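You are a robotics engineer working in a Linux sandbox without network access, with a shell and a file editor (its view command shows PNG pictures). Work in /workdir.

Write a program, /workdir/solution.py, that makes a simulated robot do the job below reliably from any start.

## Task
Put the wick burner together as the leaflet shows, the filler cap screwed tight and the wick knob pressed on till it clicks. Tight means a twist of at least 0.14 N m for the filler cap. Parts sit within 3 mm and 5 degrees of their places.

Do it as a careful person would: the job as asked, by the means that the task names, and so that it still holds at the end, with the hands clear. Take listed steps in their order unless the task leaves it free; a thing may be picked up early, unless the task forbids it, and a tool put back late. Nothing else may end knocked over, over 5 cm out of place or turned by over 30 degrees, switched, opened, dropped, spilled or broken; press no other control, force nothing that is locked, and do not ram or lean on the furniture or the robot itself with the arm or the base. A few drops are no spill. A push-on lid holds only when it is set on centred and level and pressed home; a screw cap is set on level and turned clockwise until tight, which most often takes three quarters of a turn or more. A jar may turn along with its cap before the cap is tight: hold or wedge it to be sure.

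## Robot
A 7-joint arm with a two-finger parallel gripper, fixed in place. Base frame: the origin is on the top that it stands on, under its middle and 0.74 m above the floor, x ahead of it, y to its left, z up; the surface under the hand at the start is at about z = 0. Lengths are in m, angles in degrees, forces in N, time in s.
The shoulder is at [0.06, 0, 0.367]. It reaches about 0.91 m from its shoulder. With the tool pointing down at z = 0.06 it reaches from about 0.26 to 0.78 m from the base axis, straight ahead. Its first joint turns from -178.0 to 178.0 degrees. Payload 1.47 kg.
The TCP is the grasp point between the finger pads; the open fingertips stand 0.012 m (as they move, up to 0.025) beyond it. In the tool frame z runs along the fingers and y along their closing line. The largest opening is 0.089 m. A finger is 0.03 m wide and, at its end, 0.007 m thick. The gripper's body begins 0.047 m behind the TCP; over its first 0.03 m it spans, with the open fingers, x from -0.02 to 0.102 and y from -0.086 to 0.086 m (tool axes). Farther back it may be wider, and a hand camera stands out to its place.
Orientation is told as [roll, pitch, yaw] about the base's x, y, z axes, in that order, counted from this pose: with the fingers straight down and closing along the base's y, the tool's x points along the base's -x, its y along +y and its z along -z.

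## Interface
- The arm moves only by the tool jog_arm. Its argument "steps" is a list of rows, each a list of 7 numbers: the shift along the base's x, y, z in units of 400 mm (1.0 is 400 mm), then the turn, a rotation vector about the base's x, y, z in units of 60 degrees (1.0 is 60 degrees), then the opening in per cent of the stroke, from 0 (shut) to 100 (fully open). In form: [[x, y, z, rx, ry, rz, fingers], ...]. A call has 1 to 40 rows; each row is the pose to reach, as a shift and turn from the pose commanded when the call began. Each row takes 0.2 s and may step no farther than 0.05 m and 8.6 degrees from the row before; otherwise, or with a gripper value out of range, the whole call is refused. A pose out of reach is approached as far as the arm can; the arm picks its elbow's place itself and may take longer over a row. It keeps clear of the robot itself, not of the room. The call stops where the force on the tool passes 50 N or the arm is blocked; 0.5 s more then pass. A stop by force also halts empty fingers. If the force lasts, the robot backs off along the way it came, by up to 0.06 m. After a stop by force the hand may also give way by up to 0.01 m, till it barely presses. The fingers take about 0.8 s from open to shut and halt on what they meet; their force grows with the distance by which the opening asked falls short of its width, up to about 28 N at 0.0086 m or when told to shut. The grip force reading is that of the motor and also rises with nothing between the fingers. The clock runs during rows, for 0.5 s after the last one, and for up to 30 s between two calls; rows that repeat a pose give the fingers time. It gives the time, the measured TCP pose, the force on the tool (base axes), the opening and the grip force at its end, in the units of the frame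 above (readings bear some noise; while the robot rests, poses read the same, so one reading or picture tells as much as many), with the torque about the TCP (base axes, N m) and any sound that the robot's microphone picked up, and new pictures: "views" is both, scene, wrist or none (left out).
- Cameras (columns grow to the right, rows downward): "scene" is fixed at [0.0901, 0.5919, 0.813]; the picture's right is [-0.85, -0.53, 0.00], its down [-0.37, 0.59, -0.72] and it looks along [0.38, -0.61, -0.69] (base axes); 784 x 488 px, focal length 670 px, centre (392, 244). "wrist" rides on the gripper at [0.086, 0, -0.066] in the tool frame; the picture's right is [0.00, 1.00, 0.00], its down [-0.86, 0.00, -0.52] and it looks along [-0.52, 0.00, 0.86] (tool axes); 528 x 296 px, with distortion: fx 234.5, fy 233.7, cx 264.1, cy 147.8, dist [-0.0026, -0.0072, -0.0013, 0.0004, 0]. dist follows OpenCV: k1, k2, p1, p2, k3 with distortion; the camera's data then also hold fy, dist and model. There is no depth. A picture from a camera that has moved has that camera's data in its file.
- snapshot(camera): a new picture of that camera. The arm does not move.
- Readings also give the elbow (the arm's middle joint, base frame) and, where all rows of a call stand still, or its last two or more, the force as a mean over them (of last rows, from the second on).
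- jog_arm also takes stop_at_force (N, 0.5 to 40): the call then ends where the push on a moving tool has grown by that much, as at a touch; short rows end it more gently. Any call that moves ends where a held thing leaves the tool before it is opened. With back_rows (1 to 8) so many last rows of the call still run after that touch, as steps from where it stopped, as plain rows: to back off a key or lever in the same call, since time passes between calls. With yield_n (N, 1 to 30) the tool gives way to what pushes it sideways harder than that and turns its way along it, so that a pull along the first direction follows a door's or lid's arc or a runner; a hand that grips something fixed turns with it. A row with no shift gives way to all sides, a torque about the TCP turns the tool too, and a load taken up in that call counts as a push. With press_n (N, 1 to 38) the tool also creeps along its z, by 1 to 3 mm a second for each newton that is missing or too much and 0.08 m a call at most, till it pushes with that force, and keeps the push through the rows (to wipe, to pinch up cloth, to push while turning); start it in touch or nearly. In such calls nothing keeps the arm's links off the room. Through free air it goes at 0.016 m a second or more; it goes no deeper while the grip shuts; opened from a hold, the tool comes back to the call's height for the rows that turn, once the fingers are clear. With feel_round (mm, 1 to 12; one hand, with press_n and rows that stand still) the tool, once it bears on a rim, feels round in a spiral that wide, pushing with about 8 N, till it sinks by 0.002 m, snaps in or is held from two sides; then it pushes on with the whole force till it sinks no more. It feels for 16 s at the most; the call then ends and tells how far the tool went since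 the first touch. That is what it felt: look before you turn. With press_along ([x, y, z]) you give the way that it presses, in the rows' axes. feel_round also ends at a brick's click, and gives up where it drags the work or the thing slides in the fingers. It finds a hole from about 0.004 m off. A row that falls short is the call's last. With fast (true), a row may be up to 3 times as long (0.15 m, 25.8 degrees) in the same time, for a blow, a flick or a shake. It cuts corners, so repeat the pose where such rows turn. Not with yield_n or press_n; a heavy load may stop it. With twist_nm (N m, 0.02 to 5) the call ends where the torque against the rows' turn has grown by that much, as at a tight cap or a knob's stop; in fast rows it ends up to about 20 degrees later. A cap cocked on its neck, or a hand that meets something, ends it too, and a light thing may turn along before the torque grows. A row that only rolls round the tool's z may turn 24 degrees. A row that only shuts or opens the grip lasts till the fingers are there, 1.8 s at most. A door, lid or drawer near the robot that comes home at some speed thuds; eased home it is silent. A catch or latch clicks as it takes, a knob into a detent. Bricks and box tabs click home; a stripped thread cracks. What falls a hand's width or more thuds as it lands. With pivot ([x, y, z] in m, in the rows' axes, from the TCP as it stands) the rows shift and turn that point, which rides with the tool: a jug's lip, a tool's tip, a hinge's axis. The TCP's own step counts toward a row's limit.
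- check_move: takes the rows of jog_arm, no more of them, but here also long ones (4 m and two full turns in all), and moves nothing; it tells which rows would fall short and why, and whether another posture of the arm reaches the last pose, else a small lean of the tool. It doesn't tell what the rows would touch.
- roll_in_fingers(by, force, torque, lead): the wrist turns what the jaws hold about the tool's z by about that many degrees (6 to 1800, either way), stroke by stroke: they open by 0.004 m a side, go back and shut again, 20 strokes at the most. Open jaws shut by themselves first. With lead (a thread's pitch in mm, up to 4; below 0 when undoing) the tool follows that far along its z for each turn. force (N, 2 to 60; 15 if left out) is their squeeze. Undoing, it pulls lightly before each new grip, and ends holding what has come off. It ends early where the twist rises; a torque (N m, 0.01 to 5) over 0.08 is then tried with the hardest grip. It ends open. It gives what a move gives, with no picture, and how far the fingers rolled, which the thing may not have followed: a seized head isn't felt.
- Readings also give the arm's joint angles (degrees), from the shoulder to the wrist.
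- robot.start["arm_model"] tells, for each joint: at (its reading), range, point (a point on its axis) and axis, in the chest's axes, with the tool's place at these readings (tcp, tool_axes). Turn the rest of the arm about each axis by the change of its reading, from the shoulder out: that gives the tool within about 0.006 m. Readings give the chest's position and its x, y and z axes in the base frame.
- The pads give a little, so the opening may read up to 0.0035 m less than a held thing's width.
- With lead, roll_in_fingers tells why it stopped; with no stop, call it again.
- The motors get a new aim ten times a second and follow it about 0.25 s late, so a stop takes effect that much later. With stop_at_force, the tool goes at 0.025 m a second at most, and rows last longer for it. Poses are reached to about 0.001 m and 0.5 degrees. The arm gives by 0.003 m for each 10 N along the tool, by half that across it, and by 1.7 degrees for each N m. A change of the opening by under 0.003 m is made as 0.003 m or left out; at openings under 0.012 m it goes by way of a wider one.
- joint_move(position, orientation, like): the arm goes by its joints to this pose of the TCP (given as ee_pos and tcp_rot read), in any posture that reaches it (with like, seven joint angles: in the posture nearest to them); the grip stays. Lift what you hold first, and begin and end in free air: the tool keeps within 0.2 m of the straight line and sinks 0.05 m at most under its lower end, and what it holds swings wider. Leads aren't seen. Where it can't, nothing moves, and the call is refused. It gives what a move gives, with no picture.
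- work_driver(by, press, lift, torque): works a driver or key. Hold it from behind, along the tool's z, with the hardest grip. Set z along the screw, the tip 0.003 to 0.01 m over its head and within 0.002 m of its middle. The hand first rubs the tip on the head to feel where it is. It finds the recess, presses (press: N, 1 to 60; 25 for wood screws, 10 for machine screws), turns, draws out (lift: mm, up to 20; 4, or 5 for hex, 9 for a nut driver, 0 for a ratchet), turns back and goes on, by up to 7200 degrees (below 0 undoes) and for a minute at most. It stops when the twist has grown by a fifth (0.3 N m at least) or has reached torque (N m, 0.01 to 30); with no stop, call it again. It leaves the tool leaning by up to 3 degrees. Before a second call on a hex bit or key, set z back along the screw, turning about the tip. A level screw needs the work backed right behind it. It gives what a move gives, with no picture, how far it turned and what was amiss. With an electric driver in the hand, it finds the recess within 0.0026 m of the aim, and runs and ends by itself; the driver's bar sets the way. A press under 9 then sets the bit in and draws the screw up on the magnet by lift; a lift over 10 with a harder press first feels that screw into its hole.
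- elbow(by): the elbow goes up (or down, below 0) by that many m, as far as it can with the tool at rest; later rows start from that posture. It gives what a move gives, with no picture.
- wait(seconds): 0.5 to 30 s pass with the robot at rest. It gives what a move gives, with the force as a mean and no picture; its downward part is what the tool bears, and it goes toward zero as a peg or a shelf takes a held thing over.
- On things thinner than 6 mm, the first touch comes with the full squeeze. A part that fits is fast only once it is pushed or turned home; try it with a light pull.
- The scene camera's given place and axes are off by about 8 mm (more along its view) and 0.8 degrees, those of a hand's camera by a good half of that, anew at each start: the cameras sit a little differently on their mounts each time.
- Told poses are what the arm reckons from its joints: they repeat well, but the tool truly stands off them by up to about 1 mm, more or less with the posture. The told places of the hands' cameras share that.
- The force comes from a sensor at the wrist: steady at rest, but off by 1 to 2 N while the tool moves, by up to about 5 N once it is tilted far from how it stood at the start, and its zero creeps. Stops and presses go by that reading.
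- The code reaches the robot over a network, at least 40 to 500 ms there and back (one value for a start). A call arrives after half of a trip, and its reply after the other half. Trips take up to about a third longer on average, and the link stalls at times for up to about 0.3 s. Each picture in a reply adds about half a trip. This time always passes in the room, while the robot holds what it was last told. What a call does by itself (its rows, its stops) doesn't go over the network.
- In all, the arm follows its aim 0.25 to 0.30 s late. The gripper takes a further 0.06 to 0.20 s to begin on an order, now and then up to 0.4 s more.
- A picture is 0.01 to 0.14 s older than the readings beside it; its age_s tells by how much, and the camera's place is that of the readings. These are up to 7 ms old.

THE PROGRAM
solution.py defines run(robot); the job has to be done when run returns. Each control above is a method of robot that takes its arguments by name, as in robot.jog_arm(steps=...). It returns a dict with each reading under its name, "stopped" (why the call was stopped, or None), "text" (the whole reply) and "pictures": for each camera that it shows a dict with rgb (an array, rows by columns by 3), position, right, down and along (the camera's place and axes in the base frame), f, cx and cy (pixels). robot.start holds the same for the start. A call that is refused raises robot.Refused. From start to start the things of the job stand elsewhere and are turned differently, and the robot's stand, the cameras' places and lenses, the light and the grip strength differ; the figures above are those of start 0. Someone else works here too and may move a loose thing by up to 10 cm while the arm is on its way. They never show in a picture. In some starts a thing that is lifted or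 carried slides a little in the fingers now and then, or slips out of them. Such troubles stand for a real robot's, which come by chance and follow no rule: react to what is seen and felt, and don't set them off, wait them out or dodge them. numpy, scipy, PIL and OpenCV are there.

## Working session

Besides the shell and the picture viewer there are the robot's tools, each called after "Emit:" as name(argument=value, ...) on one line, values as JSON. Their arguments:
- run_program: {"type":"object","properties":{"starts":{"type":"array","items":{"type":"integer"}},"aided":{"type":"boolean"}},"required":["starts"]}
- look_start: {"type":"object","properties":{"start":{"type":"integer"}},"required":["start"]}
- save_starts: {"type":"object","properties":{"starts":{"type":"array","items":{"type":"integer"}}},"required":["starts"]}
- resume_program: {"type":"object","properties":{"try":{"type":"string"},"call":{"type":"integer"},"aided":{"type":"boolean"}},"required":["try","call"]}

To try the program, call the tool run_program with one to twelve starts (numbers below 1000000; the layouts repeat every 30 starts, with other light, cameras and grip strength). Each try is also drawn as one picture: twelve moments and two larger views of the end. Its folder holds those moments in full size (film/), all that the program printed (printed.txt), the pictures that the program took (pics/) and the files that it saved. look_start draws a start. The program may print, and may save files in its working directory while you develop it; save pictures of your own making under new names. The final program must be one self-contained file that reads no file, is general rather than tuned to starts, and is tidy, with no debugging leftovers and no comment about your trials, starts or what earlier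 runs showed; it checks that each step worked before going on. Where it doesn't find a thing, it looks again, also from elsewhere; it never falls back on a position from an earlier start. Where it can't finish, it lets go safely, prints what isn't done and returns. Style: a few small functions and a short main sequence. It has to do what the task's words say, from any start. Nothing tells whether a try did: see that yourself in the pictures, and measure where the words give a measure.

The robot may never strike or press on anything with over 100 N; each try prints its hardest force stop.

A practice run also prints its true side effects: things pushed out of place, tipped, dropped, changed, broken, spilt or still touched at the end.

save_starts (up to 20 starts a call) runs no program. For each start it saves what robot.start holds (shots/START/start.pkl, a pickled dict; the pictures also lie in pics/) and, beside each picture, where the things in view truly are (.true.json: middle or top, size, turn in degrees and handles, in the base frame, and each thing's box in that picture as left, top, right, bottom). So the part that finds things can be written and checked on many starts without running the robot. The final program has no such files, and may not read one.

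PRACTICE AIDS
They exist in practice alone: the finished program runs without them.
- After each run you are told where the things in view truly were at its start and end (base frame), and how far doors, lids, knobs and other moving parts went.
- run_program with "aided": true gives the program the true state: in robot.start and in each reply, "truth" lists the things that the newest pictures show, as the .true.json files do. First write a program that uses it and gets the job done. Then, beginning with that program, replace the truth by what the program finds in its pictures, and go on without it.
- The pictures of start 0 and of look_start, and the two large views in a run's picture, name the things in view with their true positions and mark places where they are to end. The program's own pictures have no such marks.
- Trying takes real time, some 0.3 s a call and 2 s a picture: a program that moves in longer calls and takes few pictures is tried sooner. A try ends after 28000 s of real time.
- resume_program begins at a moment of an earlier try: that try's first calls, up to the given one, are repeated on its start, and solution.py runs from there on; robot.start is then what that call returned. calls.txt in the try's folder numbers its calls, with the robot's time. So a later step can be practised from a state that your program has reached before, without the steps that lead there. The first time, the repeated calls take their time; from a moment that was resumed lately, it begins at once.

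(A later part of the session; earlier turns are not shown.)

```bash
cd /workdir && ls dev && cat final.sh && wc -l dev/*.py && cat dev/p4_job.py
```

```text
base.py
devlog.py
e1.py
e10.py
e11.py
e12.py
e13.py
e14.py
e15.py
e16.py
e16_body.py
e2.py
e3.py
e4.py
e5.py
e6.py
e7.py
e8.py
e9.py
main.py
p0_head.py
p1_shapes.py
p1b_parts.py
p2_vision.py
p3_arm.py
p4_job.py
p5_steps.py
#!/bin/sh
# the finished program: no debugging lines
cd /workdir; cat dev/p0_head.py dev/p1_shapes.py dev/p1b_parts.py dev/p2_vision.py dev/p3_arm.py dev/p4_job.py dev/p5_steps.py dev/main.py | grep -v '#DBG' > solution.py
python -m pyflakes solution.py 2>/dev/null; python -c "exec(open('/workdir/solution.py').read())"; wc solution.py; grep -n 'note(\|report(\|check_hold\|LOG\|\.tag' solution.py; awk 'length>120' solution.py
   42 dev/base.py
   42 dev/devlog.py
   17 dev/e1.py
   17 dev/e10.py
   14 dev/e11.py
   14 dev/e12.py
   34 dev/e13.py
   54 dev/e14.py
   18 dev/e15.py
   75 dev/e16.py
   70 dev/e16_body.py
   26 dev/e2.py
   40 dev/e3.py
   27 dev/e4.py
   25 dev/e5.py
   18 dev/e6.py
   15 dev/e7.py
   22 dev/e8.py
   10 dev/e9.py
   14 dev/main.py
   71 dev/p0_head.py
   97 dev/p1_shapes.py
  119 dev/p1b_parts.py
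  183 dev/p2_vision.py
  224 dev/p3_arm.py
  339 dev/p4_job.py
  367 dev/p5_steps.py
 1994 total
# ---------------------------------------------------------------- the bench

SEEN = 0.27
HOVER = 0.08
REACH = 0.93
LEANS = (-34, -28, -22, -15, -8, 0, 8, 16, 24, 30, 35, 40)


def extent(shape):
    return max(apart(s.at, UP) + s.r for s in shape.solids)


class Bench:
    """What is known of the table: the things' shapes and poses, its first and latest pictures and its hue."""

    def __init__(self):
        self.shapes = {"tank": TANK, "leaflet": LEAFLET, "wick holder": HOLDER}
        self.shapes.update((name, part.shape) for name, part in PARTS.items())
        self.parts, self.holes, self.poses, self.upset = dict(PARTS), dict(zip(WICKS, HOLES)), {}, set()
        self.before, self.shots, self.hue = [], [], None

    @property
    def tank(self):
        return self.poses["tank"]

    @property
    def outward(self):
        return bearing(self.tank[:3] - SHOULDER)

    def on_tank(self, seat):
        return upright(placed(seat[:3], self.tank), self.tank[5] + seat[5])

    def solids(self, *but):
        return [s for name, pose in self.poses.items() if name not in but for s in solids_at(self.shapes[name], pose)]

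    def put(self, name, pose):
        """Notes where a thing is. The wicks that are left in their holes go with the holder."""
        self.poses[name] = pose
        if name == "wick holder":
            self.poses.update((wick, upright(placed(hole, pose))) for wick, hole in self.holes.items())
        elif name in self.holes and apart(pose, placed(self.holes[name], self.poses["wick holder"])) > 0.012:
            del self.holes[name]

    def lose(self, name, place):
        """Notes that a part has come down at a place, whichever way up."""
        self.put(name, upright(place[:3] * [1, 1, 0], self.poses[name][5]))
        self.upset.add(name)

    def join(self, name, seat, distinct):
        """Makes a part one with the tank. Its edges, if distinct, help to find the tank from then on."""
        tank, shape = self.shapes["tank"], self.shapes.pop(name)
        self.shapes["tank"] = tank._replace(solids=tank.solids + solids_at(shape, seat),
                                            edges=tank.edges + [moved(edge, seat) for edge in shape.edges if distinct])
        del self.poses[name]
        self.upset.discard(name)

    def ring(self, shots, places, radius):
        """The shares of a ring round each place that show as bare table and as something else."""
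        bare, shown = np.zeros((2, len(places)))
        for shot in shots:
            pixels = shot.project(places[:, None] + polar(radius, np.arange(0, 360, 20)))
            bare += (shot.shows(pixels) & (np.linalg.norm(shot.hue(pixels) - self.hue, axis=-1) < 0.08)).sum(1)
            shown += shot.shows(pixels).sum(1)
        return np.array([bare, shown - bare]) / (shown + 2)

    def others(self, name, near, span=0.0):
        """The solids round a place that are not a thing's own."""
        own = self.holes if name == "wick holder" else ()
        return [s for s in self.solids(name, *own) if apart(s.at, near) < span + 0.35]

    def cleared(self, shots, name, near, span=0.0):
        """The pictures with all other things round a place masked."""
        return [shot.without([s._replace(r=s.r + 0.002, bore=0) for s in self.others(name, near, span)])
                for shot in shots]

    def seek(self, name, shots, near, span, swing=180):
        """The match and the pose of a thing with bare table round it. An upset part must be where nothing else was."""
        def merit(places):
            share = (2 * self.ring(shots, places, extent(shape) + 0.015)[0]).clip(0, 1)
            if name == "wick holder" or shape.rough and name in self.upset:
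                height = shape.solids[0].z1
                share *= (2 * self.ring(shots, places + 0.5 * height * UP, 0.4 * height)[1]).clip(0, 1)
            if name in self.upset:
                share *= (1.5 - 1.5 * self.ring(self.before, places, 0.5 * extent(shape))[1]).clip(0, 1)
            return share * np.all([apart(places, SHOULDER) < REACH, *(apart(places, s.at) > s.r for s in others)], 0)

        others = self.others(name, near, span)
        shots, near, found = self.cleared(shots, name, near, span), near * [1, 1, 0, 0, 0, 1], []
        parts = [PARTS[name], *FALLEN.get(name, [])[:1]] if name in self.upset else []
        for shape in [part.shape for part in parts] or [self.shapes[name]]:
            found.append(find(shape, shots, near, span, merit, 180 if parts else swing))
        return max(found, key=first)


# ---------------------------------------------------------------- choosing where the hand goes

def hand_points(gap):
    return np.vstack([box_points(box, 0.006) for box in finger_boxes(gap) + BODY])


def hull_points(shape):
    return np.vstack([s.at + polar(s.r, np.arange(0, 360, 30), z) for s in shape.solids for z in (s.z0, s.z1)])


def clearance(points, solids, least=0.02):
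    """The least distance from the points to the solids, taken as reaching down to the table."""
    low, high = points.min(0), points.max(0)
    for s in solids:
        if s.z1 + least > low[2] and apart(s.at, s.at.clip(low, high)) < s.r + least:
            radius = apart(points, s.at)
            gaps = np.array([np.maximum(radius - s.r, s.bore - radius if s.bore else -1), points[:, 2] - s.z1])
            least = min(least, np.linalg.norm(gaps.clip(0), axis=0).min())
    return least


def strain(tcp, axes, hover):
    """How awkward it is to come down to a hand pose. The arm sways where its shoulder and wrist are both straight."""
    twist, lean = abs(twist_of(tcp, axes)), lean_of(axes)
    if lean < 20 or axes[2, 0] < 0:
        allowed = twist < (155 if lean < 20 else 80)
    else:
        allowed = 135 < twist < 165 or twist < 80 and apart(tcp, SHOULDER) > 0.6
    if not allowed:
        return np.inf
    shoulder, elbow, wrist = np.transpose([posture(tcp + h * way_up(axes), axes)[0] for h in np.linspace(0, hover, 4)])
    if elbow.min() < 29 or elbow.max() > 174:
        return np.inf
    sway, cramp = max(0, 25 - np.hypot(shoulder, wrist).min()), max(0, -35 - shoulder.min())
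    return lean * (2 + np.sin(np.radians(twist))) + 0.03 * twist + 2 * (sway + cramp)


def room_for(hand, tcp, axes, solids):
    """How near the hand's points or the forearm come to the solids or the table."""
    points = tcp + hand @ axes.T
    forearm = clearance(posture(tcp, axes)[1], solids, 0.08) - 0.045
    return min(clearance(points, solids), forearm, 4 * points[:, 2].min())


def burden(hand, laden, tcp, axes, solids, hover):
    """How awkward and how tight it is to come down to a hand pose, with the hand's points alone and with its load's."""
    cost = strain(tcp, axes, hover)
    room = room_for(hand, tcp, axes, solids) if cost < np.inf else 0
    for share in (1, 0.65, 0.4, 0.2):
        if room > 0.001 and lean_of(axes) > 20:
            room = clearance(tcp + share * hover * way_up(axes) + laden @ axes.T, solids, room)
    return cost + 0.08 / (room + 0.001) if room > 0.001 else np.inf


def approach(arm, options, gap, solids, hover=0.0):
    """Takes the hand to above the best pose in reach: easy, roomy, untried, with no drawback. Returns its number."""
    if abs(arm.reply["joint angles"][2]) > 45:
        arm.home(outward_of(arm.tcp, arm.axes))
    hand, ranked = hand_points(gap), []
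    laden = np.vstack([hand, placed(hull_points(arm.part.shape), arm.hold)]) if arm.part else hand
    for number, (tcp, axes, *drawback) in enumerate(options):
        tries = sum(np.linalg.norm(tcp - at) < 0.08 and axes[:, 0] @ way > 0.7 for at, way in arm.tried)
        cost = burden(hand, laden, tcp, axes, solids, hover) + sum(drawback) + 10 * tries
        if cost < np.inf:
            ranked.append((cost, number))
    for cost, number in sorted(ranked)[:150]:
        tcp, axes, *_ = options[number]
        above = tcp + hover * way_up(axes)
        if any(room_for(laden, *pose, solids) < 0.002 for pose in arm.descent(above, axes)[:-1]):
            note("   descent refused") #DBG
            continue
        if arm.reaches(arm.route(above, axes) + [(tcp - 0.007 * way_up(axes), axes)]) and arm.travel(above, axes):
            arm.tried.append((tcp, axes[:, 0]))
            note("chose #%d of %d twist %.0f lean %.0f room %.1f posture %s" % (sorted(ranked).index((cost, number)), len(ranked), twist_of(tcp, axes), np.degrees(np.arcsin(axes[2, 0])), 1e3 * room_for(hand, tcp, axes, solids), np.round(posture(tcp, axes)[0])), np.round(arm.reply["joint angles"])) #DBG
            return number
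    raise Blocked("the hand cannot get there")


def grips(part, pose):
    """The hand poses that would grip a part, with their drawbacks.

    A grip should be central and, on a part that is to be tipped, leaning well to the side that is to rise.
    """
    for way in part.ways:
        for heading in pose[5] + way + np.array([90, -90] if part.wall else [90]):
            for lean in (-34, 35) if part.wall and part.ends else LEANS:
                axes, slope = attitude(heading, lean), np.sin(np.radians(lean))
                leverage = abs(lean) if len(part.ends) > 1 else -lean * np.cos(np.radians(way))
                drawback = 8 * max(0, 34 - leverage) + 2 * max(0, lean) if part.ends else 0
                for off in np.unique([-part.play, 0, part.play]):
                    middle = polar(part.wall, pose[5] + way, part.tip + 0.015 * abs(slope))
                    middle += polar(part.ahead * slope + off, heading)
                    yield pose[:3] + middle - fingertip(part.width) * axes[:, 2], axes, drawback + 200 * bool(off)


# ---------------------------------------------------------------- finding the things

def find_tank(arm, rough):
    """Looks for the tank with the hand camera, first at its rough place and then round about."""
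    for swing in (0, 30, -30, 60, -60, 90, -90):
        heading = bearing(rough - SHOULDER) + swing
        near = PLINTH.at + polar(np.clip(apart(rough, SHOULDER), 0.35, 0.6), heading)
        shot = arm.view(*facing(near, heading, 10, 0.42))
        _, drum = find(DRUM, [shot], upright(near), 0.25)
        _, tank = find(TANK, [shot], drum, 0.01)
        if match(TANK, refine(TANK, tank, [shot], LOOSE), [shot])[0] > 0.45:
            return tank
    raise Trouble("the tank is not to be seen")


def calibrate(arm, tank):
    """Finds how the hand camera sits on its mount from views round the tank. Returns the tank's pose."""
    marks = np.vstack([TUBES + 0.08 * UP, POSTS + 0.06 * UP, POSTS + 0.15 * UP])
    outward, views = bearing(tank[:3] - SHOULDER), []

    def misfit(x):
        points = placed(marks, upright([x[0], x[1], 0], x[2]))
        return np.concatenate([(shot.project(points, x[3:]) - pixels).ravel() for shot, pixels in views]
                              + [x[3:6] / 0.003, x[6:] / 0.2])

    for heading, lean in 3 * [(0, 0), (40, 30), (110, 5), (-35, 35), (-100, -5)]:
        arm.robot.tag = "calibrate" #DBG
        shot = arm.view(*facing(tank[:3] + 0.075 * UP, outward + heading, lean, 0.26))
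        _, drum = find(DRUM, [shot], tank, 0.12)
        _, seen = find(TANK, [shot], upright(drum, tank[5]), 0.01, swing=30)
        fit = refine(TANK, seen, [shot], LOOSE, (6, 4, 2.5, 1.5, 1.5))
        note("view %.2f" % match(TANK, fit, [shot])[0], fit) #DBG
        if apart(seen, tank) > 0.012:
            tank, views = seen, []
        if match(TANK, fit, [shot])[0] > 0.5:
            views.append((shot, shot.project(placed(marks, fit))))
            x = least_squares(misfit, np.r_[tank[[0, 1, 5]], arm.mount]).x
            tank, arm.mount[:] = upright([x[0], x[1], 0], x[2]), x[3:]
        if len(views) == 5:
            note("calibrated", x, np.abs(misfit(x)[:-6]).max()) #DBG
            turned = [upright(tank, tank[5] + yaw) for yaw in (0, 120, 240)]
            return max(turned, key=lambda pose: match(TANK, pose, [shot for shot, _ in views])[0])
    raise Trouble("the tank is not to be made out")


def scan(arm, bench, swing=0):
    """Takes pictures of the whole table."""
    arm.robot.tag = "scan" #DBG
    bench.shots = []
    for out, heading, lean in ((-0.24, -75, 8), (-0.24, 75, 8), (0, 0, 20), (0.25, 0, 32), (0.2, -50, 20)):
        point = bench.tank[:3] + polar(out, bench.outward)
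        bench.shots.append(arm.view(*facing(point, bench.outward + heading + swing, lean, 0.45)))


def look_at(arm, bench, name, headings=range(0, 360, 30), leans=(-15, 0, 15, 30), distance=None):
    """A picture of a thing with nothing in the way, not even what the hand holds."""
    point, solids = bench.poses[name][:3], bench.solids(name)
    aside = np.copysign(0.13, arm.hold[1]) if arm.part else 0
    views = [facing(point + polar(aside, heading - 90), heading, lean, distance or arm.high + 0.1)
             for heading in bench.outward + np.array(headings) for lean in ((0,) if arm.part else leans)]
    clear = [(tcp, axes) for tcp, axes in views
             if not hidden(point[None] + 0.025 * UP, tcp + axes @ LENS, solids + [PLINTH], 0.02)[0]] or views
    arm.robot.tag = name + " above" #DBG
    approach(arm, clear, arm.opening, solids)
    return arm.shot()


def examine(arm, bench, name, shots):
    """Adds views from all round to tell whether a part stands on its foot, lies on its side or stands on its head."""
    near, size, fits = bench.poses[name], extent(FALLEN[name][0].shape), []
    for side in range(-120, 121, 60):
        with suppress(Blocked):
            shots.append(look_at(arm, bench, name, (side - 20, side, side + 20), (-19,), 0.12 + 2.5 * size))
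    shots[:] = bench.cleared(shots, name, near)
    for part in (PARTS[name], *FALLEN[name]):
        _, pose = find(part.shape, shots, near, size)
        for way in (pose, upright(pose, pose[5] + 180)):
            hole = match(part.hole, way, shots, slack=0.0005)[0] - SEEN if part.hole else 0
            fits.append((match(part.shape, way, shots)[0] + max(hole, -0.01), way, part))
    score, pose, part = max(fits, key=first)
    note("examined", len(shots), [round(float(f[0]), 2) for f in fits]) #DBG
    report(arm, name, pose, "examined " + ("lying" if part.shape.period > 1 else "inverted" if part.brink else "standing")) #DBG
    bench.parts[name], bench.shapes[name], bench.poses[name] = part, part.shape, pose
    return score > SEEN


def locate(arm, bench, name):
    """Finds a thing where it was last seen or, failing that, anywhere on the table. Returns pictures of it."""
    swing = 45 if name in bench.poses else 180
    for attempt in range(4):
        if attempt > 1:
            scan(arm, bench, 25 * (-1) ** attempt)
        if attempt > 1 or name not in bench.poses:
            score, bench.poses[name] = bench.seek(name, bench.shots, bench.tank, 0.6, swing)
            report(arm, name, bench.poses[name], "scan %.2f" % score) #DBG
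        shots, upset = [look_at(arm, bench, name)], name in bench.upset
        score, pose = bench.seek(name, shots, bench.poses[name], 0.006, 20)
        if score < 1.5 * SEEN or swing > 45 or upset:
            better, elsewhere = bench.seek(name, shots, bench.poses[name], 0.3 if upset else 0.13, swing)
            if better > score + 0.03:
                score, pose = better, elsewhere
        report(arm, name, pose, "above %.2f" % score) #DBG
        if score > (1.4 if upset and attempt < 2 else 1) * SEEN:
            bench.put(name, pose)
            if not upset or name not in FALLEN or examine(arm, bench, name, shots):
                bench.upset.discard(name)
                return shots
        elif name in PARTS and swing == 45:
            bench.upset.add(name)
    if swing > 45:
        del bench.poses[name]
    raise Trouble(f"the {name} is not to be seen")


def check_others(bench, shot, name):
    """Follows any other thing that the picture shows to have left its place."""
    for other, pose in list(bench.poses.items()):
        middle = pose[None, :3] + 0.005 * UP
        if other in (name, "leaflet", *WICKS, *bench.upset) or not shot.shows(shot.project(middle[None])).all() \
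                or hidden(middle, shot.camera()[0], bench.solids(other) + [PLINTH], 0.015)[0]:
            continue
        if match(bench.shapes[other], pose, [shot], slack=0.002)[0] < SEEN / 2:
            score, found = bench.seek(other, [shot], pose, 0.11, 45)
            note("check", other, "%.2f" % score, found - pose) #DBG
            if score > 1.3 * SEEN:
                bench.put(other, found)


def survey(arm, bench):
    """Finds the tank, the leaflet and all the parts."""
    _, rough = find(DRUM, [Shot(arm.robot.start["pictures"]["scene"])], upright(polar(0.35, 0)), 0.72)
    arm.home(np.clip(bearing(rough[:3] - SHOULDER), -90, 90))
    bench.put("tank", calibrate(arm, find_tank(arm, rough[:3])))
    report(arm, "tank", bench.tank, "calibrated") #DBG
    LOG.append(("mount", arm.mount.copy())) #DBG
    scan(arm, bench)
    rings = [shot.project(bench.tank[:3] + polar(0.16, np.arange(0, 360, 3))[None]) for shot in bench.shots]
    bench.hue = np.median(np.vstack([shot.hue(ring)[shot.shows(ring)] for shot, ring in zip(bench.shots, rings)]), 0)
    score, leaflet = find(SHEET, [shot.without(bench.solids()) for shot in bench.shots], bench.tank, 0.5)
    report(arm, "leaflet", leaflet, "%.2f" % score) #DBG
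    if score > SEEN / 2:
        bench.put("leaflet", leaflet)
    for name in ("wind shield", "filler cap", "pan support", "flame spreader", "wick holder", "wide sleeve",
                 "narrow sleeve", "wick knob"):
        arm.tried.clear()
        with suppress(Trouble):
            locate(arm, bench, name)
    bench.before = [shot.without(bench.solids()) for shot in bench.shots]
```

```bash
cd /workdir && cat dev/p5_steps.py
```

```text
# ---------------------------------------------------------------- the steps

def draw_near(arm, bench, name):
    """Hooks the shut fingertips into a ring that lies too far off and draws it towards the robot."""
    def hooking(shift, lean):
        axes = attitude(gap + 180, lean)
        return pose[:3] + shift + polar(0.045, gap, 0.004 + 0.015 * abs(axes[2, 0])) - fingertip(0) * axes[:, 2], axes

    pose, solids = bench.poses[name], bench.solids(name)
    pulls = polar(apart(pose, SHOULDER) - 0.67, bearing(SHOULDER - pose[:3]) + np.array([0, 15, -15, 30, -30]))
    pull = max(pulls, key=lambda pull: clearance(np.linspace(pose[:3], pose[:3] + pull, 5), solids, 0.11))
    gap = bearing(pull) + wrap(pose[5] + 30 - bearing(pull), 60)
    arm.opening = 0
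    tcp, axes = hooking(0, LEANS[approach(arm, [hooking(0, lean) for lean in LEANS], 0, solids, 0.04)])
    if arm.move(tcp, axes, pace=0.004, stop_at_force=4):
        arm.touch(*hooking(pull, 0), force=10)
    note("drawn", arm.tcp - tcp, arm.reply["force"]) #DBG
    bench.put(name, pose + upright((arm.tcp - tcp) * [1, 1, 0]))
    arm.move(arm.tcp - 0.008 * pull / np.linalg.norm(pull))
    arm.move(arm.tcp + 0.04 * UP, pace=0.008)


def reach_for(arm, part, pose, solids):
    """Takes the open hand to above a part. Returns the part as it is to be gripped, the hold and its drawback."""
    options, arm.opening = list(grips(part, pose)), part.width + 0.01
    try:
        tcp, axes, drawback = options[approach(arm, options, arm.opening, solids, HOVER)]
    except Blocked:
        if not part.awry:
            raise
        return reach_for(arm, part.awry, pose, solids)
    return part, in_hand(tcp, axes, pose), drawback


def grasp(arm, part, pose, hold):
    """Comes down round a part, shuts the fingers on it and lifts it."""
    tcp, axes = hand_for(hold, pose)
    arm.move(tcp + 0.035 * way_up(axes), axes)
    arm.touch(tcp, axes)
    if apart(arm.tcp, tcp) > 0.007 or arm.tcp[2] > tcp[2] + 0.004:
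        raise Trouble("the fingers do not get round it")
    arm.hold = in_hand(arm.tcp, arm.axes, pose)
    arm.hold[1] = hold[1]
    arm.set_opening(0)
    note("gap", arm.reply["finger_gap"], arm.reply["force"]) #DBG
    if not -part.give < arm.reply["finger_gap"] - part.width < 0.004:
        raise Trouble("the grip missed")
    arm.part = part._replace(width=arm.reply["finger_gap"])
    arm.move(tcp + 0.03 * way_up(axes), axes, pace=0.008)
    arm.move(tcp + HOVER * way_up(axes), axes, rest=1)
    check_hold(arm, "lifted") #DBG


def pick(arm, bench, name):
    """Finds a part and picks it up. Tells whether the grip will do for fitting it."""
    thing = "wick holder" if name in bench.holes else name
    shots = locate(arm, bench, thing)
    check_others(bench, shots[0], thing)
    if bench.parts[name].brink:
        scan(arm, bench)
    if name == "pan support" and apart(bench.poses[name], SHOULDER) > 0.73:
        draw_near(arm, bench, name)
        locate(arm, bench, name)
    part, hold, drawback = reach_for(arm, bench.parts[name], bench.poses[name], bench.solids(name, thing))
    arm.robot.tag = name + " look" #DBG
    score, pose = spot(part.shape, shots * bool(part.brink) + [arm.shot()], bench.poses[name], 0.008, 8)
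    report(arm, name, pose, "look %.2f drawback %.0f width %.0f" % (score, drawback, 1e3 * part.width)) #DBG
    if score > SEEN:
        bench.put(name, pose)
        bench.upset.discard(name)
    elif not part.brink:
        if name in bench.upset:
            del bench.holes[name]
        raise Trouble("it is not where it was")
    grasp(arm, part, bench.poses[name], hold)
    return not part.brink and (name in WICKS or lean_of(arm.axes) < 17 and not drawback)


def neighbour(bench, name):
    """The loose part that leaves the hand the least room at a part."""
    hand, options = hand_points(PARTS[name].width + 0.01), grips(bench.parts[name], bench.poses[name])
    ranked = sorted(((strain(tcp, axes, HOVER) + drawback, tcp, axes) for tcp, axes, drawback in options), key=first)
    easy = [grip for cost, *grip in ranked[:50] if cost < np.inf]
    overlaps = {other: sum(room_for(hand, *grip, solids_at(bench.shapes[other], pose)) < 0.003 for grip in easy)
                for other, pose in bench.poses.items() if other in PARTS and other not in (name, *WICKS)}
    if not any(overlaps.values()):
        raise Trouble("it is out of reach")
    return max(overlaps, key=overlaps.get)


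def carry(arm, bench, places, rise):
    """Carries the held part to above the best of some poses, each with its drawback. Returns its number."""
    options = [(*hand_for(arm.hold, pose + upright(0.002 * UP)), drawback) for pose, drawback in places]
    return approach(arm, options, arm.part.width + 0.006, bench.solids(arm.part.name), rise + HOVER)


def lower(arm, pose, rise):
    """Lowers the held part towards a pose until it bears. Returns how far above the pose it is then."""
    tcp, axes = hand_for(arm.hold, pose)
    arm.move(tcp + (rise + 0.003) * way_up(axes), axes, pace=0.004, rest=1, stop_at_force=4)
    arm.touch(tcp - 0.008 * UP, axes, pace=0.001)
    note("foot above seat %.1f" % (1e3 * (arm.carried[2] - pose[2])), arm.reply["force"]) #DBG
    return arm.carried[2] - pose[2]


def settle(arm, pose, rise):
    """Lowers the held part onto its seat, dabbing round about while it only meets the ledge that is rise above it.

    The ledge seems higher if the part has slid down in the fingers.
    """
    ledge, middle = rise, np.zeros(3)
    for shift in (middle, *polar(0.0016, range(0, 360, 60)), middle, *polar(0.003, range(0, 360, 45)), middle):
        height = lower(arm, pose + upright(shift), ledge)
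        if -0.005 < height < ledge - 0.6 * rise:
            return
        if not 0 < height < rise + 0.009:
            break
        ledge = max(ledge, height)
        arm.move(arm.tcp + (ledge + 0.003 - height) * UP, pace=0.008)
    raise Trouble("it does not meet its seat")


def release(arm):
    """Lets go. A level hand swings back and down, so that what topples onto the fingers slides off them."""
    arm.set_opening(arm.reply["finger_gap"] + 0.006)
    if lean_of(arm.axes) > 70:
        heading = heading_of(arm.axes)
        arm.touch(arm.tcp - polar(0.11, heading), attitude(heading, 35), force=10)
    arm.move(arm.tcp + 0.03 * way_up(arm.axes), pace=0.008)


def free_places(bench, name, shun):
    """Bare, roomy places for a part on the table, in easy reach and away from a place."""
    radius, solids = extent(bench.shapes[name]), bench.solids(name)
    grid = polar(*np.meshgrid(np.arange(0.3, 0.73, 0.03), bench.outward + np.arange(-80, 80, 2))).reshape(-1, 3)
    places, shots = SHOULDER * [1, 1, 0] + grid, [shot.without(solids) for shot in bench.shots]
    bare = np.minimum(*(bench.ring(shots, places, ring)[0] for ring in (radius / 2, radius + 0.025)))
    places = places[(bare > 0.75) & (apart(places, shun) > radius + 0.18)]
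    rooms = np.array([clearance(place[None], solids, radius + 0.05) - radius for place in places])
    rooms[bench.ring(shots, places, radius + 0.07)[0] < 0.8] *= 0.6
    places = places[rooms > min(0.045, 0.7 * rooms.max(initial=0.02))]
    return places[::len(places) // 60 + 1]


def tippings(arm, places):
    """Poses and drawbacks for a fallen part that is tipped past its balance."""
    part, line = arm.part, turn(arm.hold[3:])[1]
    middle = hull_points(part.shape).mean(0)
    for tilt in np.copysign(1, line[0]) * np.outer(part.ends, part.tilts).ravel():
        cosine, sine, _ = polar(1, abs(tilt))
        height = part.brink * sine + max(0, -cosine) * middle[2]
        for place in places:
            axes = turn(place[3:]) @ turn(tilt * line)
            yield np.r_[(place[:3] - axes @ middle)[:2], height, angles(axes)], 5 * (part.tilts[0] - abs(tilt))


def relayings(part, places, solids):
    """Poses and drawbacks for a fallen part that is left as it lies, by how well it can then be gripped."""
    hand = hand_points(part.width + 0.01)
    for place in places:
        tcp, axes, _ = next(grips(part._replace(play=0), place))
        yield place, 500 + min(3 * burden(hand, hand, tcp, axes, solids, HOVER), 1000)


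def set_aside(arm, bench, shun):
    """Stands the held part on the table away from a place, or else where it came from. A fallen part is turned up."""
    name, down = arm.part.name, arm.part.brink
    spots = free_places(bench, name, SHOULDER if down else shun)
    places = [upright(at, yaw) for at in spots for yaw in range(0, 360, 20)]
    if down:
        options = [*tippings(arm, places), *relayings(bench.parts[name], places, bench.solids(name))]
    else:
        options = [(place, 0) for place in places]
    options.append((bench.poses[name], 2000))
    pose, _ = options[carry(arm, bench, options, 0)]
    note("aside at", pose) #DBG
    check_hold(arm, "aside") #DBG
    if not -0.012 < lower(arm, pose, 0.012) < 0.015:
        raise Trouble("it does not stand on the table")
    (bench.lose if down else bench.put)(name, pose)
    release(arm)


def fetch(arm, bench, name):
    """Gets a part freshly into a nearly upright hand, moving what is in the way."""
    for _ in range(6):
        if arm.part:
            set_aside(arm, bench, bench.poses[name])
        arm.home(bench.outward)
        try:
            if pick(arm, bench, name):
                return
        except Blocked:
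            pick(arm, bench, neighbour(bench, name))
    raise Trouble("there is no good grip")


def sight_tank(arm, bench, shot):
    """Takes the tank's exact pose from a picture."""
    score, tank = spot(bench.shapes["tank"], [shot], bench.tank, 0.004, 12)
    report(arm, "tank", tank, "sighted %.2f" % score) #DBG
    if score < 0.7 * SEEN:
        raise Trouble("the tank is not where it was")
    bench.put("tank", tank)


def aim(arm, bench):
    """Looks at the tank from over a seat and, if that is shallow, at how the part has slid or swung in the fingers."""
    arm.robot.tag = arm.part.name + " hover" #DBG
    shot, part = arm.shot(whole=True), arm.part
    report(arm, arm.part.name, arm.carried, "hover by grip", hold=arm.hold.copy()) #DBG
    if part.ledge - part.seat[2] < 0.015:
        poses = [arm.carried - upright(slide * UP) for slide in np.arange(0, 0.012, 0.0005)]
        if part.name == "pan support":
            poses.append(refine(part.shape, arm.carried, [shot], LOOSE, (12, 8, 6, 4, 2.5, 1.5, 1.5)))
        arm.hold = in_hand(arm.tcp, arm.axes, max(poses, key=lambda pose: match(part.shape, pose, [shot])[0]))
        report(arm, arm.part.name, arm.carried, "hover by sight") #DBG
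    sight_tank(arm, bench, shot.without(part.shape.solids, arm.carried))


def place(arm, bench, name):
    """Fetches a part, sets it on its seat and lets go. If it slips out at the seat, the next steps judge it."""
    fetch(arm, bench, name)
    part, rise = arm.part, arm.part.ledge - arm.part.seat[2]
    locate(arm, bench, "tank")
    seats = [upright(part.seat, yaw) for yaw in part.ways]
    seat = seats[carry(arm, bench, [(bench.on_tank(seat), 0) for seat in seats], rise + 0.01)]
    aim(arm, bench)
    pose = bench.on_tank(seat)
    tcp, axes = hand_for(arm.hold, pose)
    arm.move(tcp + max(rise + 0.02, 0.115 - seat[2]) * UP, axes, pace=0.015, rest=1)
    check_hold(arm, "close") #DBG
    with suppress(Lost):
        settle(arm, pose, rise)
    bench.put(name, pose)
    release(arm)
    arm.move(arm.tcp + 0.06 * UP, rest=1)
    arm.robot.tag = name + " placed" #DBG


def stroke(arm, end):
    """Turns the gripped cap clockwise to a heading. Tells whether it is tight."""
    rest = arm.reply["ft_torque"][2]
    if arm.move(arm.tcp, attitude(end), twist_nm=0.15, press_n=4):
        return False
    for _ in range(min(int(wrap(heading_of(arm.axes) - end - 90) + 90) // 2, 12)):
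        arm.jog([(arm.tcp, turn(-2 * UP) @ arm.axes)] * 3)
        note("twist %.0f %.3f" % (heading_of(arm.axes), arm.reply["ft_torque"][2] - rest)) #DBG
        if arm.reply["ft_torque"][2] - rest > 0.2:
            return True
    return False


def screw_tight(arm, bench, name):
    """Turns the cap in strokes through the widest sector that the posts leave the hand."""
    sight_tank(arm, bench, arm.shot().without(CAP.solids, bench.poses[name]))
    tcp = placed(NECK, bench.tank) + (0.063 + fingertip(0.03)) * UP
    hand, solids = hand_points(0.037), bench.solids(name)
    free = [heading for heading in bench.outward + np.arange(-150, 151, 5)
            if clearance(tcp + hand @ attitude(heading).T, solids) > 0.005]
    end, *_, start = max(np.split(free, np.flatnonzero(np.diff(free) > 6) + 1), key=len)
    note("sector", start - bench.outward, end - bench.outward) #DBG
    arm.opening = 0.037
    arm.travel(tcp + 0.02 * UP, attitude(start))
    if not arm.touch(tcp, attitude(start)):
        raise Trouble("the fingers do not get round it")
    for turned in np.arange(0, 2000, start - end):
        arm.set_opening(0)
        if abs(arm.reply["finger_gap"] - 0.03) > 0.004:
            raise Lost(name, tcp)
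        tight = stroke(arm, end)
        arm.set_opening(0.037)
        if tight:
            note("tight after", turned) #DBG
            bench.parts[name] = PARTS[name]._replace(seat=PARTS[name].seat - THREAD * UP)
            return arm.follow([(tcp + rise * UP, arm.axes) for rise in (0.01, 0.02, 0.09)], rest=1)
        arm.move(tcp, attitude(start), rest=1)
    raise Trouble("it does not get tight")


def press_home(arm, bench, name):
    """Presses on the knob with the shut fingertips, ever harder, until it clicks."""
    sight_tank(arm, bench, arm.shot())
    top = placed(SPINDLE, bench.tank) + (0.08 + fingertip(0)) * UP
    arm.set_opening(0)
    approach(arm, [(top, attitude(heading)) for heading in range(0, 360, 10)], 0, bench.solids(name), 0.03)
    axes = attitude(heading_of(arm.axes))
    arm.move(top + 0.012 * UP, axes, pace=0.015, rest=1)
    rest = arm.reply["force"][2]
    arm.touch(top - 0.005 * UP, axes, pace=0.001)
    note("knob top %.1f" % (1e3 * (arm.tcp[2] - top[2]))) #DBG
    if arm.tcp[2] < top[2] - 0.0045:
        raise Lost(name, top)
    for _ in range(20):
        if "snap" in arm.reply["text"] or arm.reply["force"][2] - rest > 47:
            break
        arm.jog([(arm.tcp - 0.0012 * UP, arm.axes)] * 2)
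    clicked = "snap" in arm.reply["text"]
    note("pressed", clicked, arm.reply["force"], 1e3 * (arm.tcp[2] - top[2])) #DBG
    arm.follow([(top + rise * UP, axes) for rise in (0.005, 0.01, 0.08)], rest=1)
    if not clicked:
        raise Trouble("it does not click")


def inspect(arm, bench, name):
    """Checks that a part shows on its seat, if need be from higher up, and makes it one with the tank."""
    arm.robot.tag = name + " done" #DBG
    shape, seat = bench.shapes[name], upright(bench.parts[name].seat)
    for look in (arm.shot, lambda: locate(arm, bench, "tank")[0]):
        shot = look()
        sight_tank(arm, bench, shot.without(shape.solids, bench.on_tank(seat)))
        score, seen = spot(FITTED.get(name, shape), [shot], bench.on_tank(seat), 0.004)
        report(arm, name, seen, "done %.2f off %.1f" % (score, 1e3 * apart(seen, bench.on_tank(seat)))) #DBG
        if score > 2 * SEEN and name not in FITTED:
            return bench.join(name, upright((seen - bench.tank)[:3] @ turn(bench.tank[3:])), True)
        if score > 0.7 * SEEN:
            return bench.join(name, seat, False)
    raise Lost(name, seen)


def back_off(arm):
    """Lets go of anything but a carried part and draws the hand back."""
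    if not arm.part:
        arm.set_opening(arm.opening or min(arm.reply["finger_gap"] + 0.007, STROKE))
    if arm.tcp[2] < HIGH - 0.06:
        arm.move(arm.tcp + 0.06 * way_up(arm.axes), pace=0.008)


def fit(arm, bench, name):
    """Takes a part through its steps, backing off and trying again after any trouble."""
    steps, done = [place, *{"filler cap": [screw_tight], "wick knob": [press_home]}.get(name, []), inspect], 0
    arm.tried.clear()
    for attempt in range(8):
        try:
            if attempt:
                back_off(arm)
            for other in {"tank"} if done else bench.upset - {name}:
                locate(arm, bench, other)
            for step in steps[done:]:
                step(arm, bench, name)
                done += 1
            return
        except (Trouble, arm.robot.Refused) as trouble:
            print(f"{name}: {trouble}")
            note("TROUBLE", name, trouble) #DBG
            arm.robot.tag = name + " trouble"; arm.shot(); report(arm, name, bench.poses.get(name, np.zeros(6)), "trouble") #DBG
            if isinstance(trouble, Lost):
                bench.lose(trouble.name, trouble.place)
                done = 0
            elif not done and (attempt > 1 or bench.parts[name].brink):
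                bench.upset.add(name)
    raise Trouble(f"the {name} could not be fitted")


def withdraw(arm, bench):
    """Puts down anything that the hand still holds and takes the hand clear."""
    with suppress(Trouble, arm.robot.Refused):
        back_off(arm)
        if arm.part:
            set_aside(arm, bench, SHOULDER)
    with suppress(Trouble, arm.robot.Refused):
        if arm.part:
            arm.touch(arm.tcp - arm.tcp[2] * UP, arm.axes)
            release(arm)
        arm.home(outward_of(arm.tcp, arm.axes))
```

```bash
cd /workdir && cat dev/p0_head.py dev/p3_arm.py dev/main.py
```

```text
"""Assembles the wick burner in the leaflet's order: wicks, filler cap, knob, sleeves, spreader, shield, pan support.

Lengths are in m and angles in degrees. A pose is [x, y, z, rotation vector] in the base frame, with the
origin at the middle of a part's foot. The hand is aimed by its heading (the way its camera sticks out) and
its lean about the closing line (above 0 the camera rises).
"""
from collections import namedtuple
from contextlib import suppress
from copy import copy
from operator import itemgetter

import cv2
import numpy as np
from scipy.linalg import null_space
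from scipy.optimize import least_squares
from scipy.spatial.transform import Rotation

UP = np.array([0.0, 0.0, 1.0])
first = itemgetter(0)


class Trouble(Exception):
    """A step did not work."""


class Blocked(Trouble):
    """There is no way for the hand."""


class Lost(Trouble):
    """A part has left the fingers or its seat."""

    def __init__(self, name, place):
        super().__init__(f"the {name} has slipped away")
        self.name, self.place = name, place


def turn(vector):
    return Rotation.from_rotvec(vector, degrees=True).as_matrix()


def angles(matrix):
    return Rotation.from_matrix(matrix).as_rotvec(degrees=True)


def polar(radius, angle, z=0.0):
    angle = np.radians(angle)
    return np.stack(np.broadcast_arrays(radius * np.cos(angle), radius * np.sin(angle), z), -1)


def bearing(vector):
    return np.degrees(np.arctan2(vector[1], vector[0]))


def wrap(angle, period=360):
    return (angle + period / 2) % period - period / 2


def apart(a, b):
    """Level distance."""
    return np.linalg.norm(np.asarray(a)[..., :2] - np.asarray(b)[..., :2], axis=-1)


def upright(point, yaw=0.0):
    return np.array([*point[:3], 0.0, 0.0, yaw])


def placed(points, pose):
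    return np.asarray(points) @ turn(pose[3:]).T + pose[:3]


# ---------------------------------------------------------------- the arm

STROKE = 0.089
HIGH = 0.30
SHOULDER = np.array([0.06, 0.0, 0.367])
PLINTH = Solid(0.07, 0, 0.3, SHOULDER * [1, 1, 0])
LENS, GAZE = np.array([0.086, 0.0, -0.066]), np.array([-0.423, 0.0, 0.906])
# Boxes (low corner, high corner) in the tool frame round the camera, its bracket, the palm, its plug and the wrist.
BODY = [([0.066, -0.018, -0.092], [0.107, 0.018, -0.045]), ([0.030, -0.010, -0.135], [0.080, 0.010, -0.070]),
        ([-0.030, -0.058, -0.170], [0.030, 0.058, -0.062]), ([-0.062, -0.020, -0.170], [0.042, 0.020, -0.080]),
        ([-0.055, -0.055, -0.330], [0.055, 0.055, -0.170])]


def attitude(heading, lean=0.0):
    """The tool's axes, as columns."""
    return turn(heading * UP) @ np.diag([1.0, -1.0, -1.0]) @ turn([0, lean, 0])


def heading_of(axes):
    return bearing(axes[:, 1]) + 90


def lean_of(axes):
    return np.degrees(np.arccos(min(1, -axes[2, 2])))


def way_up(axes):
    """The hand's way out for each unit of height: straight up, and backwards too if it leans far."""
    return UP - axes[:, 2] * [1, 1, 0] * (lean_of(axes) > 20)


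def outward_of(tcp, axes):
    """The bearing of the wrist from the shoulder."""
    return bearing(tcp - 0.27 * axes[:, 2] - SHOULDER)


def twist_of(tcp, axes):
    """About how far the last joint is from its mid range."""
    return wrap(heading_of(axes) - outward_of(tcp, axes))


def posture(tcp, axes):
    """The bends of the shoulder, the elbow and the wrist at a hand pose, elbow on top, and points along the forearm."""
    side = polar(1, outward_of(tcp, axes) + 90)
    offset = np.cross(axes[:, 2], side)
    wrist = tcp - 0.247 * axes[:, 2] - 0.076 * offset / np.linalg.norm(offset) - SHOULDER
    span = np.linalg.norm(wrist)
    cosines = [wrist[2] / span, (span ** 2 - 0.0347) / (0.5954 * span), (span ** 2 - 0.212) / 0.2091]
    slope, rise, bend = np.degrees(np.arccos(np.clip(cosines, -1, 1)))
    shoulder, elbow = slope - rise - 10.2, bend + 23
    along = turn((shoulder + elbow) * side) @ UP
    forearm = [wrist - back * along + out * side
               for back in np.arange(0, 0.35, 0.02) for out in ((-0.055, 0, 0.035) if back < 0.11 else (0,))]
    return (shoulder, elbow, np.degrees(np.arccos(along @ axes[:, 2]))), SHOULDER + forearm


def summit(tcp, axes, height):
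    """The pose at a height above a hand pose. Away from the robot, it is upright and drawn in as the reach asks."""
    top = tcp + max(height - tcp[2], 0) * way_up(axes)
    if apart(top, SHOULDER) > 0.35:
        axes = attitude(heading_of(axes))
    while apart(top, SHOULDER) > 0.35 and posture(top, axes)[0][1] < 45:
        top -= polar(0.01, outward_of(top, axes))
    return top, axes


def fingertip(gap):
    """How far the fingers reach beyond the TCP."""
    return np.sqrt(0.055 ** 2 - (gap / 2 - 0.009) ** 2) - 0.030


def finger_boxes(gap):
    """Boxes round both fingers and their links."""
    tip, y = fingertip(gap), gap / 2
    one = [([-0.015, y, tip - 0.018], [0.015, y + 0.007, tip]),
           ([-0.016, y, tip - 0.038], [0.016, y + 0.013, tip - 0.018]),
           ([-0.017, y, tip - 0.052], [0.017, y + 0.028, tip - 0.038]),
           ([-0.020, y, -0.085], [0.020, max(y + 0.042, 0.06), tip - 0.052])]
    return [np.array(box) * [1, way, 1] for box in one for way in (1, -1)]


def box_points(box, pitch):
    """Points on a box's faces."""
    ticks = [np.linspace(a, b, 2 + int(abs(b - a) / pitch)) for a, b in zip(*box)]
    points = np.stack(np.meshgrid(*ticks), -1).reshape(-1, 3)
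    return points[(points[:, None] == box).any((1, 2))]


def facing(point, heading, lean, distance):
    """The hand pose from which the camera has a point in clear view above the fingers."""
    axes = attitude(heading, lean)
    return point - axes @ (LENS + distance * GAZE), axes


def in_hand(tcp, axes, pose):
    """A pose in the tool frame."""
    return np.r_[(pose[:3] - tcp) @ axes, angles(axes.T @ turn(pose[3:]))]


def hand_for(hold, pose):
    """The hand pose that puts what it holds at a pose."""
    axes = turn(pose[3:]) @ turn(hold[3:]).T
    return pose[:3] - axes @ hold[:3], axes


class Arm:
    """The robot with its latest readings. hold is the pose in the tool frame of the part that it holds."""

    def __init__(self, robot):
        self.robot, self.reply, self.opening = robot, robot.start, 0.0
        self.mount, self.part, self.hold, self.tried = np.zeros(6), None, None, []

    @property
    def tcp(self):
        return np.array(self.reply["ee_pos"])

    @property
    def axes(self):
        return Rotation.from_euler("xyz", self.reply["tcp_rot"], degrees=True).as_matrix() @ np.diag([-1, 1, -1])

    @property
    def carried(self):
        """The pose of the held part."""
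        return np.r_[self.tcp + self.axes @ self.hold[:3], angles(self.axes @ turn(self.hold[3:]))]

    @property
    def high(self):
        """The height at which the hand and what it holds pass over everything."""
        return HIGH + (np.linalg.norm(self.hold[[0, 2]]) if self.part else 0)

    def path(self, stops, pace, sweep=8.0):
        """Poses through the stops, on arcs round the shoulder, spinning the way round that the last joint allows."""
        tcp, axes, joint, poses = self.tcp, self.axes, self.reply["joint angles"][6], []
        twist = wrap(twist_of(tcp, axes) + joint) - joint
        for end, end_axes in stops:
            swing = wrap(outward_of(end, end_axes) - outward_of(tcp, axes))
            spin = twist_of(end, end_axes) - twist
            spin = wrap(spin) if abs(wrap(spin)) < 20 else spin
            shift = turn(-swing * UP) @ (end - SHOULDER) - (tcp - SHOULDER)
            tilt = angles((turn((swing + spin) * UP) @ axes).T @ end_axes)
            length = np.linalg.norm(shift) + np.radians(abs(swing)) * apart([tcp, end], SHOULDER).max()
            count = int(max(length / pace, (max(abs(spin), abs(swing + spin)) + np.linalg.norm(tilt)) / sweep)) + 1
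            poses += [(SHOULDER + turn(s * swing * UP) @ (tcp - SHOULDER + s * shift),
                       turn(s * (swing + spin) * UP) @ axes @ turn(s * tilt)) for s in np.arange(1, count + 1) / count]
            tcp, axes, twist = end, end_axes, twist + spin
        return poses

    def rows(self, poses):
        opening = 100 * self.opening / STROKE
        return [[*((tcp - self.tcp) / 0.4).tolist(), *(angles(axes @ self.axes.T) / 60).tolist(), opening]
                for tcp, axes in poses]

    def reaches(self, stops):
        text = self.robot.check_move(steps=self.rows(self.path(stops, 0.2, 45)))["text"]
        if "every row is in reach" not in text: note("   ?", text[18:110].replace("\n", " ")) #DBG
        return "every row is in reach" in text

    def jog(self, poses, **feel):
        """Tells whether the hand got through the poses. It may be stopped only by what it feels for."""
        self.reply = self.robot.jog_arm(steps=self.rows(poses), **feel)
        shut = self.part and self.reply["finger_gap"] < max(self.part.width / 2 - 0.002, 0.0012)
        if shut or self.part and "left the tool" in self.reply["text"]:
            name, self.part = self.part.name, None
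            raise Lost(name, self.carried)
        if self.reply["stopped"] and (not feel or "blocked" in self.reply["stopped"]):
            raise Trouble(self.reply["stopped"])
        return not self.reply["stopped"] and "out of reach" not in self.reply["text"]

    def follow(self, stops, pace=0.035, rest=0, **feel):
        poses = self.path(stops, pace)
        poses += poses[-1:] * rest
        count = 40 if pace < 0.01 else 18
        return all(self.jog(poses[k:k + count], **feel) for k in range(0, len(poses), count))

    def move(self, tcp, axes=None, **options):
        return self.follow([(tcp, self.axes if axes is None else axes)], **options)

    def touch(self, tcp, axes, pace=0.004, force=4):
        """Feels its way to a pose, trying again after each stop until it gets no farther."""
        before = np.inf
        while np.linalg.norm(self.tcp - before) > 0.001:
            before = self.tcp
            if self.move(tcp, axes, pace=pace, rest=1, stop_at_force=force):
                return True
        return False

    def route(self, tcp, axes):
        """Stops that lead to a pose over the top of everything."""
        return [summit(self.tcp, self.axes, self.high), summit(tcp, axes, self.high), (tcp, axes)]

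    def descent(self, tcp, axes):
        """The poses on the way down at the end of the route to a pose."""
        stops = self.route(tcp, axes)
        return self.path(stops, 0.015)[len(self.path(stops[:2], 0.015)):]

    def travel(self, tcp, axes):
        return self.follow(self.route(tcp, axes), rest=1)

    def home(self, outward):
        """Rises and takes up an easy posture, with the elbow on top."""
        tcp, axes = SHOULDER * [1, 1, 0] + polar(0.42, outward, self.high + 0.06), attitude(outward)
        if not self.travel(tcp, axes) or np.abs(self.reply["joint angles"][2::2]).max() > 15:
            orientation = Rotation.from_matrix(axes @ np.diag([-1, 1, -1])).as_euler("xyz", degrees=True)
            with suppress(self.robot.Refused):
                self.reply = self.robot.joint_move(position=tcp.tolist(), orientation=orientation.tolist(),
                                                   like=[float(outward), 0, 0, 115, 0, 65, 0])
            if np.abs(self.reply["joint angles"][2::2]).max() > 15: note("home failed", self.reply["joint angles"]) #DBG

    def set_opening(self, opening):
        self.part, self.opening = None, opening
        self.jog([(self.tcp, self.axes)] * 3)

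    def shot(self, whole=False):
        """A picture from the hand camera, with the fingers masked and, unless whole, what they hold."""
        picture = self.robot.snapshot(camera="wrist")["pictures"]["wrist"]
        fingers = [self.tcp + box_points(box, 1) @ self.axes.T for box in finger_boxes(self.reply["finger_gap"])]
        shot = Shot(picture, self.mount, fingers)
        return shot.without(self.part.shape.solids, self.carried) if self.part and not whole else shot

    def view(self, tcp, axes):
        self.travel(tcp, axes)
        return self.shot()


def run(robot):
    robot = Spy(robot) #DBG
    arm, bench, left = Arm(robot), Bench(), list(PARTS)
    try:
        survey(arm, bench)
        while left:
            note("=====", left[0]) #DBG
            fit(arm, bench, left[0])
            left.pop(0)
    except (Trouble, robot.Refused) as trouble:
        print(f"Not done: {', '.join(left)} ({trouble})")
    except Exception: dump(); raise #DBG
    withdraw(arm, bench)
    dump() #DBG
```

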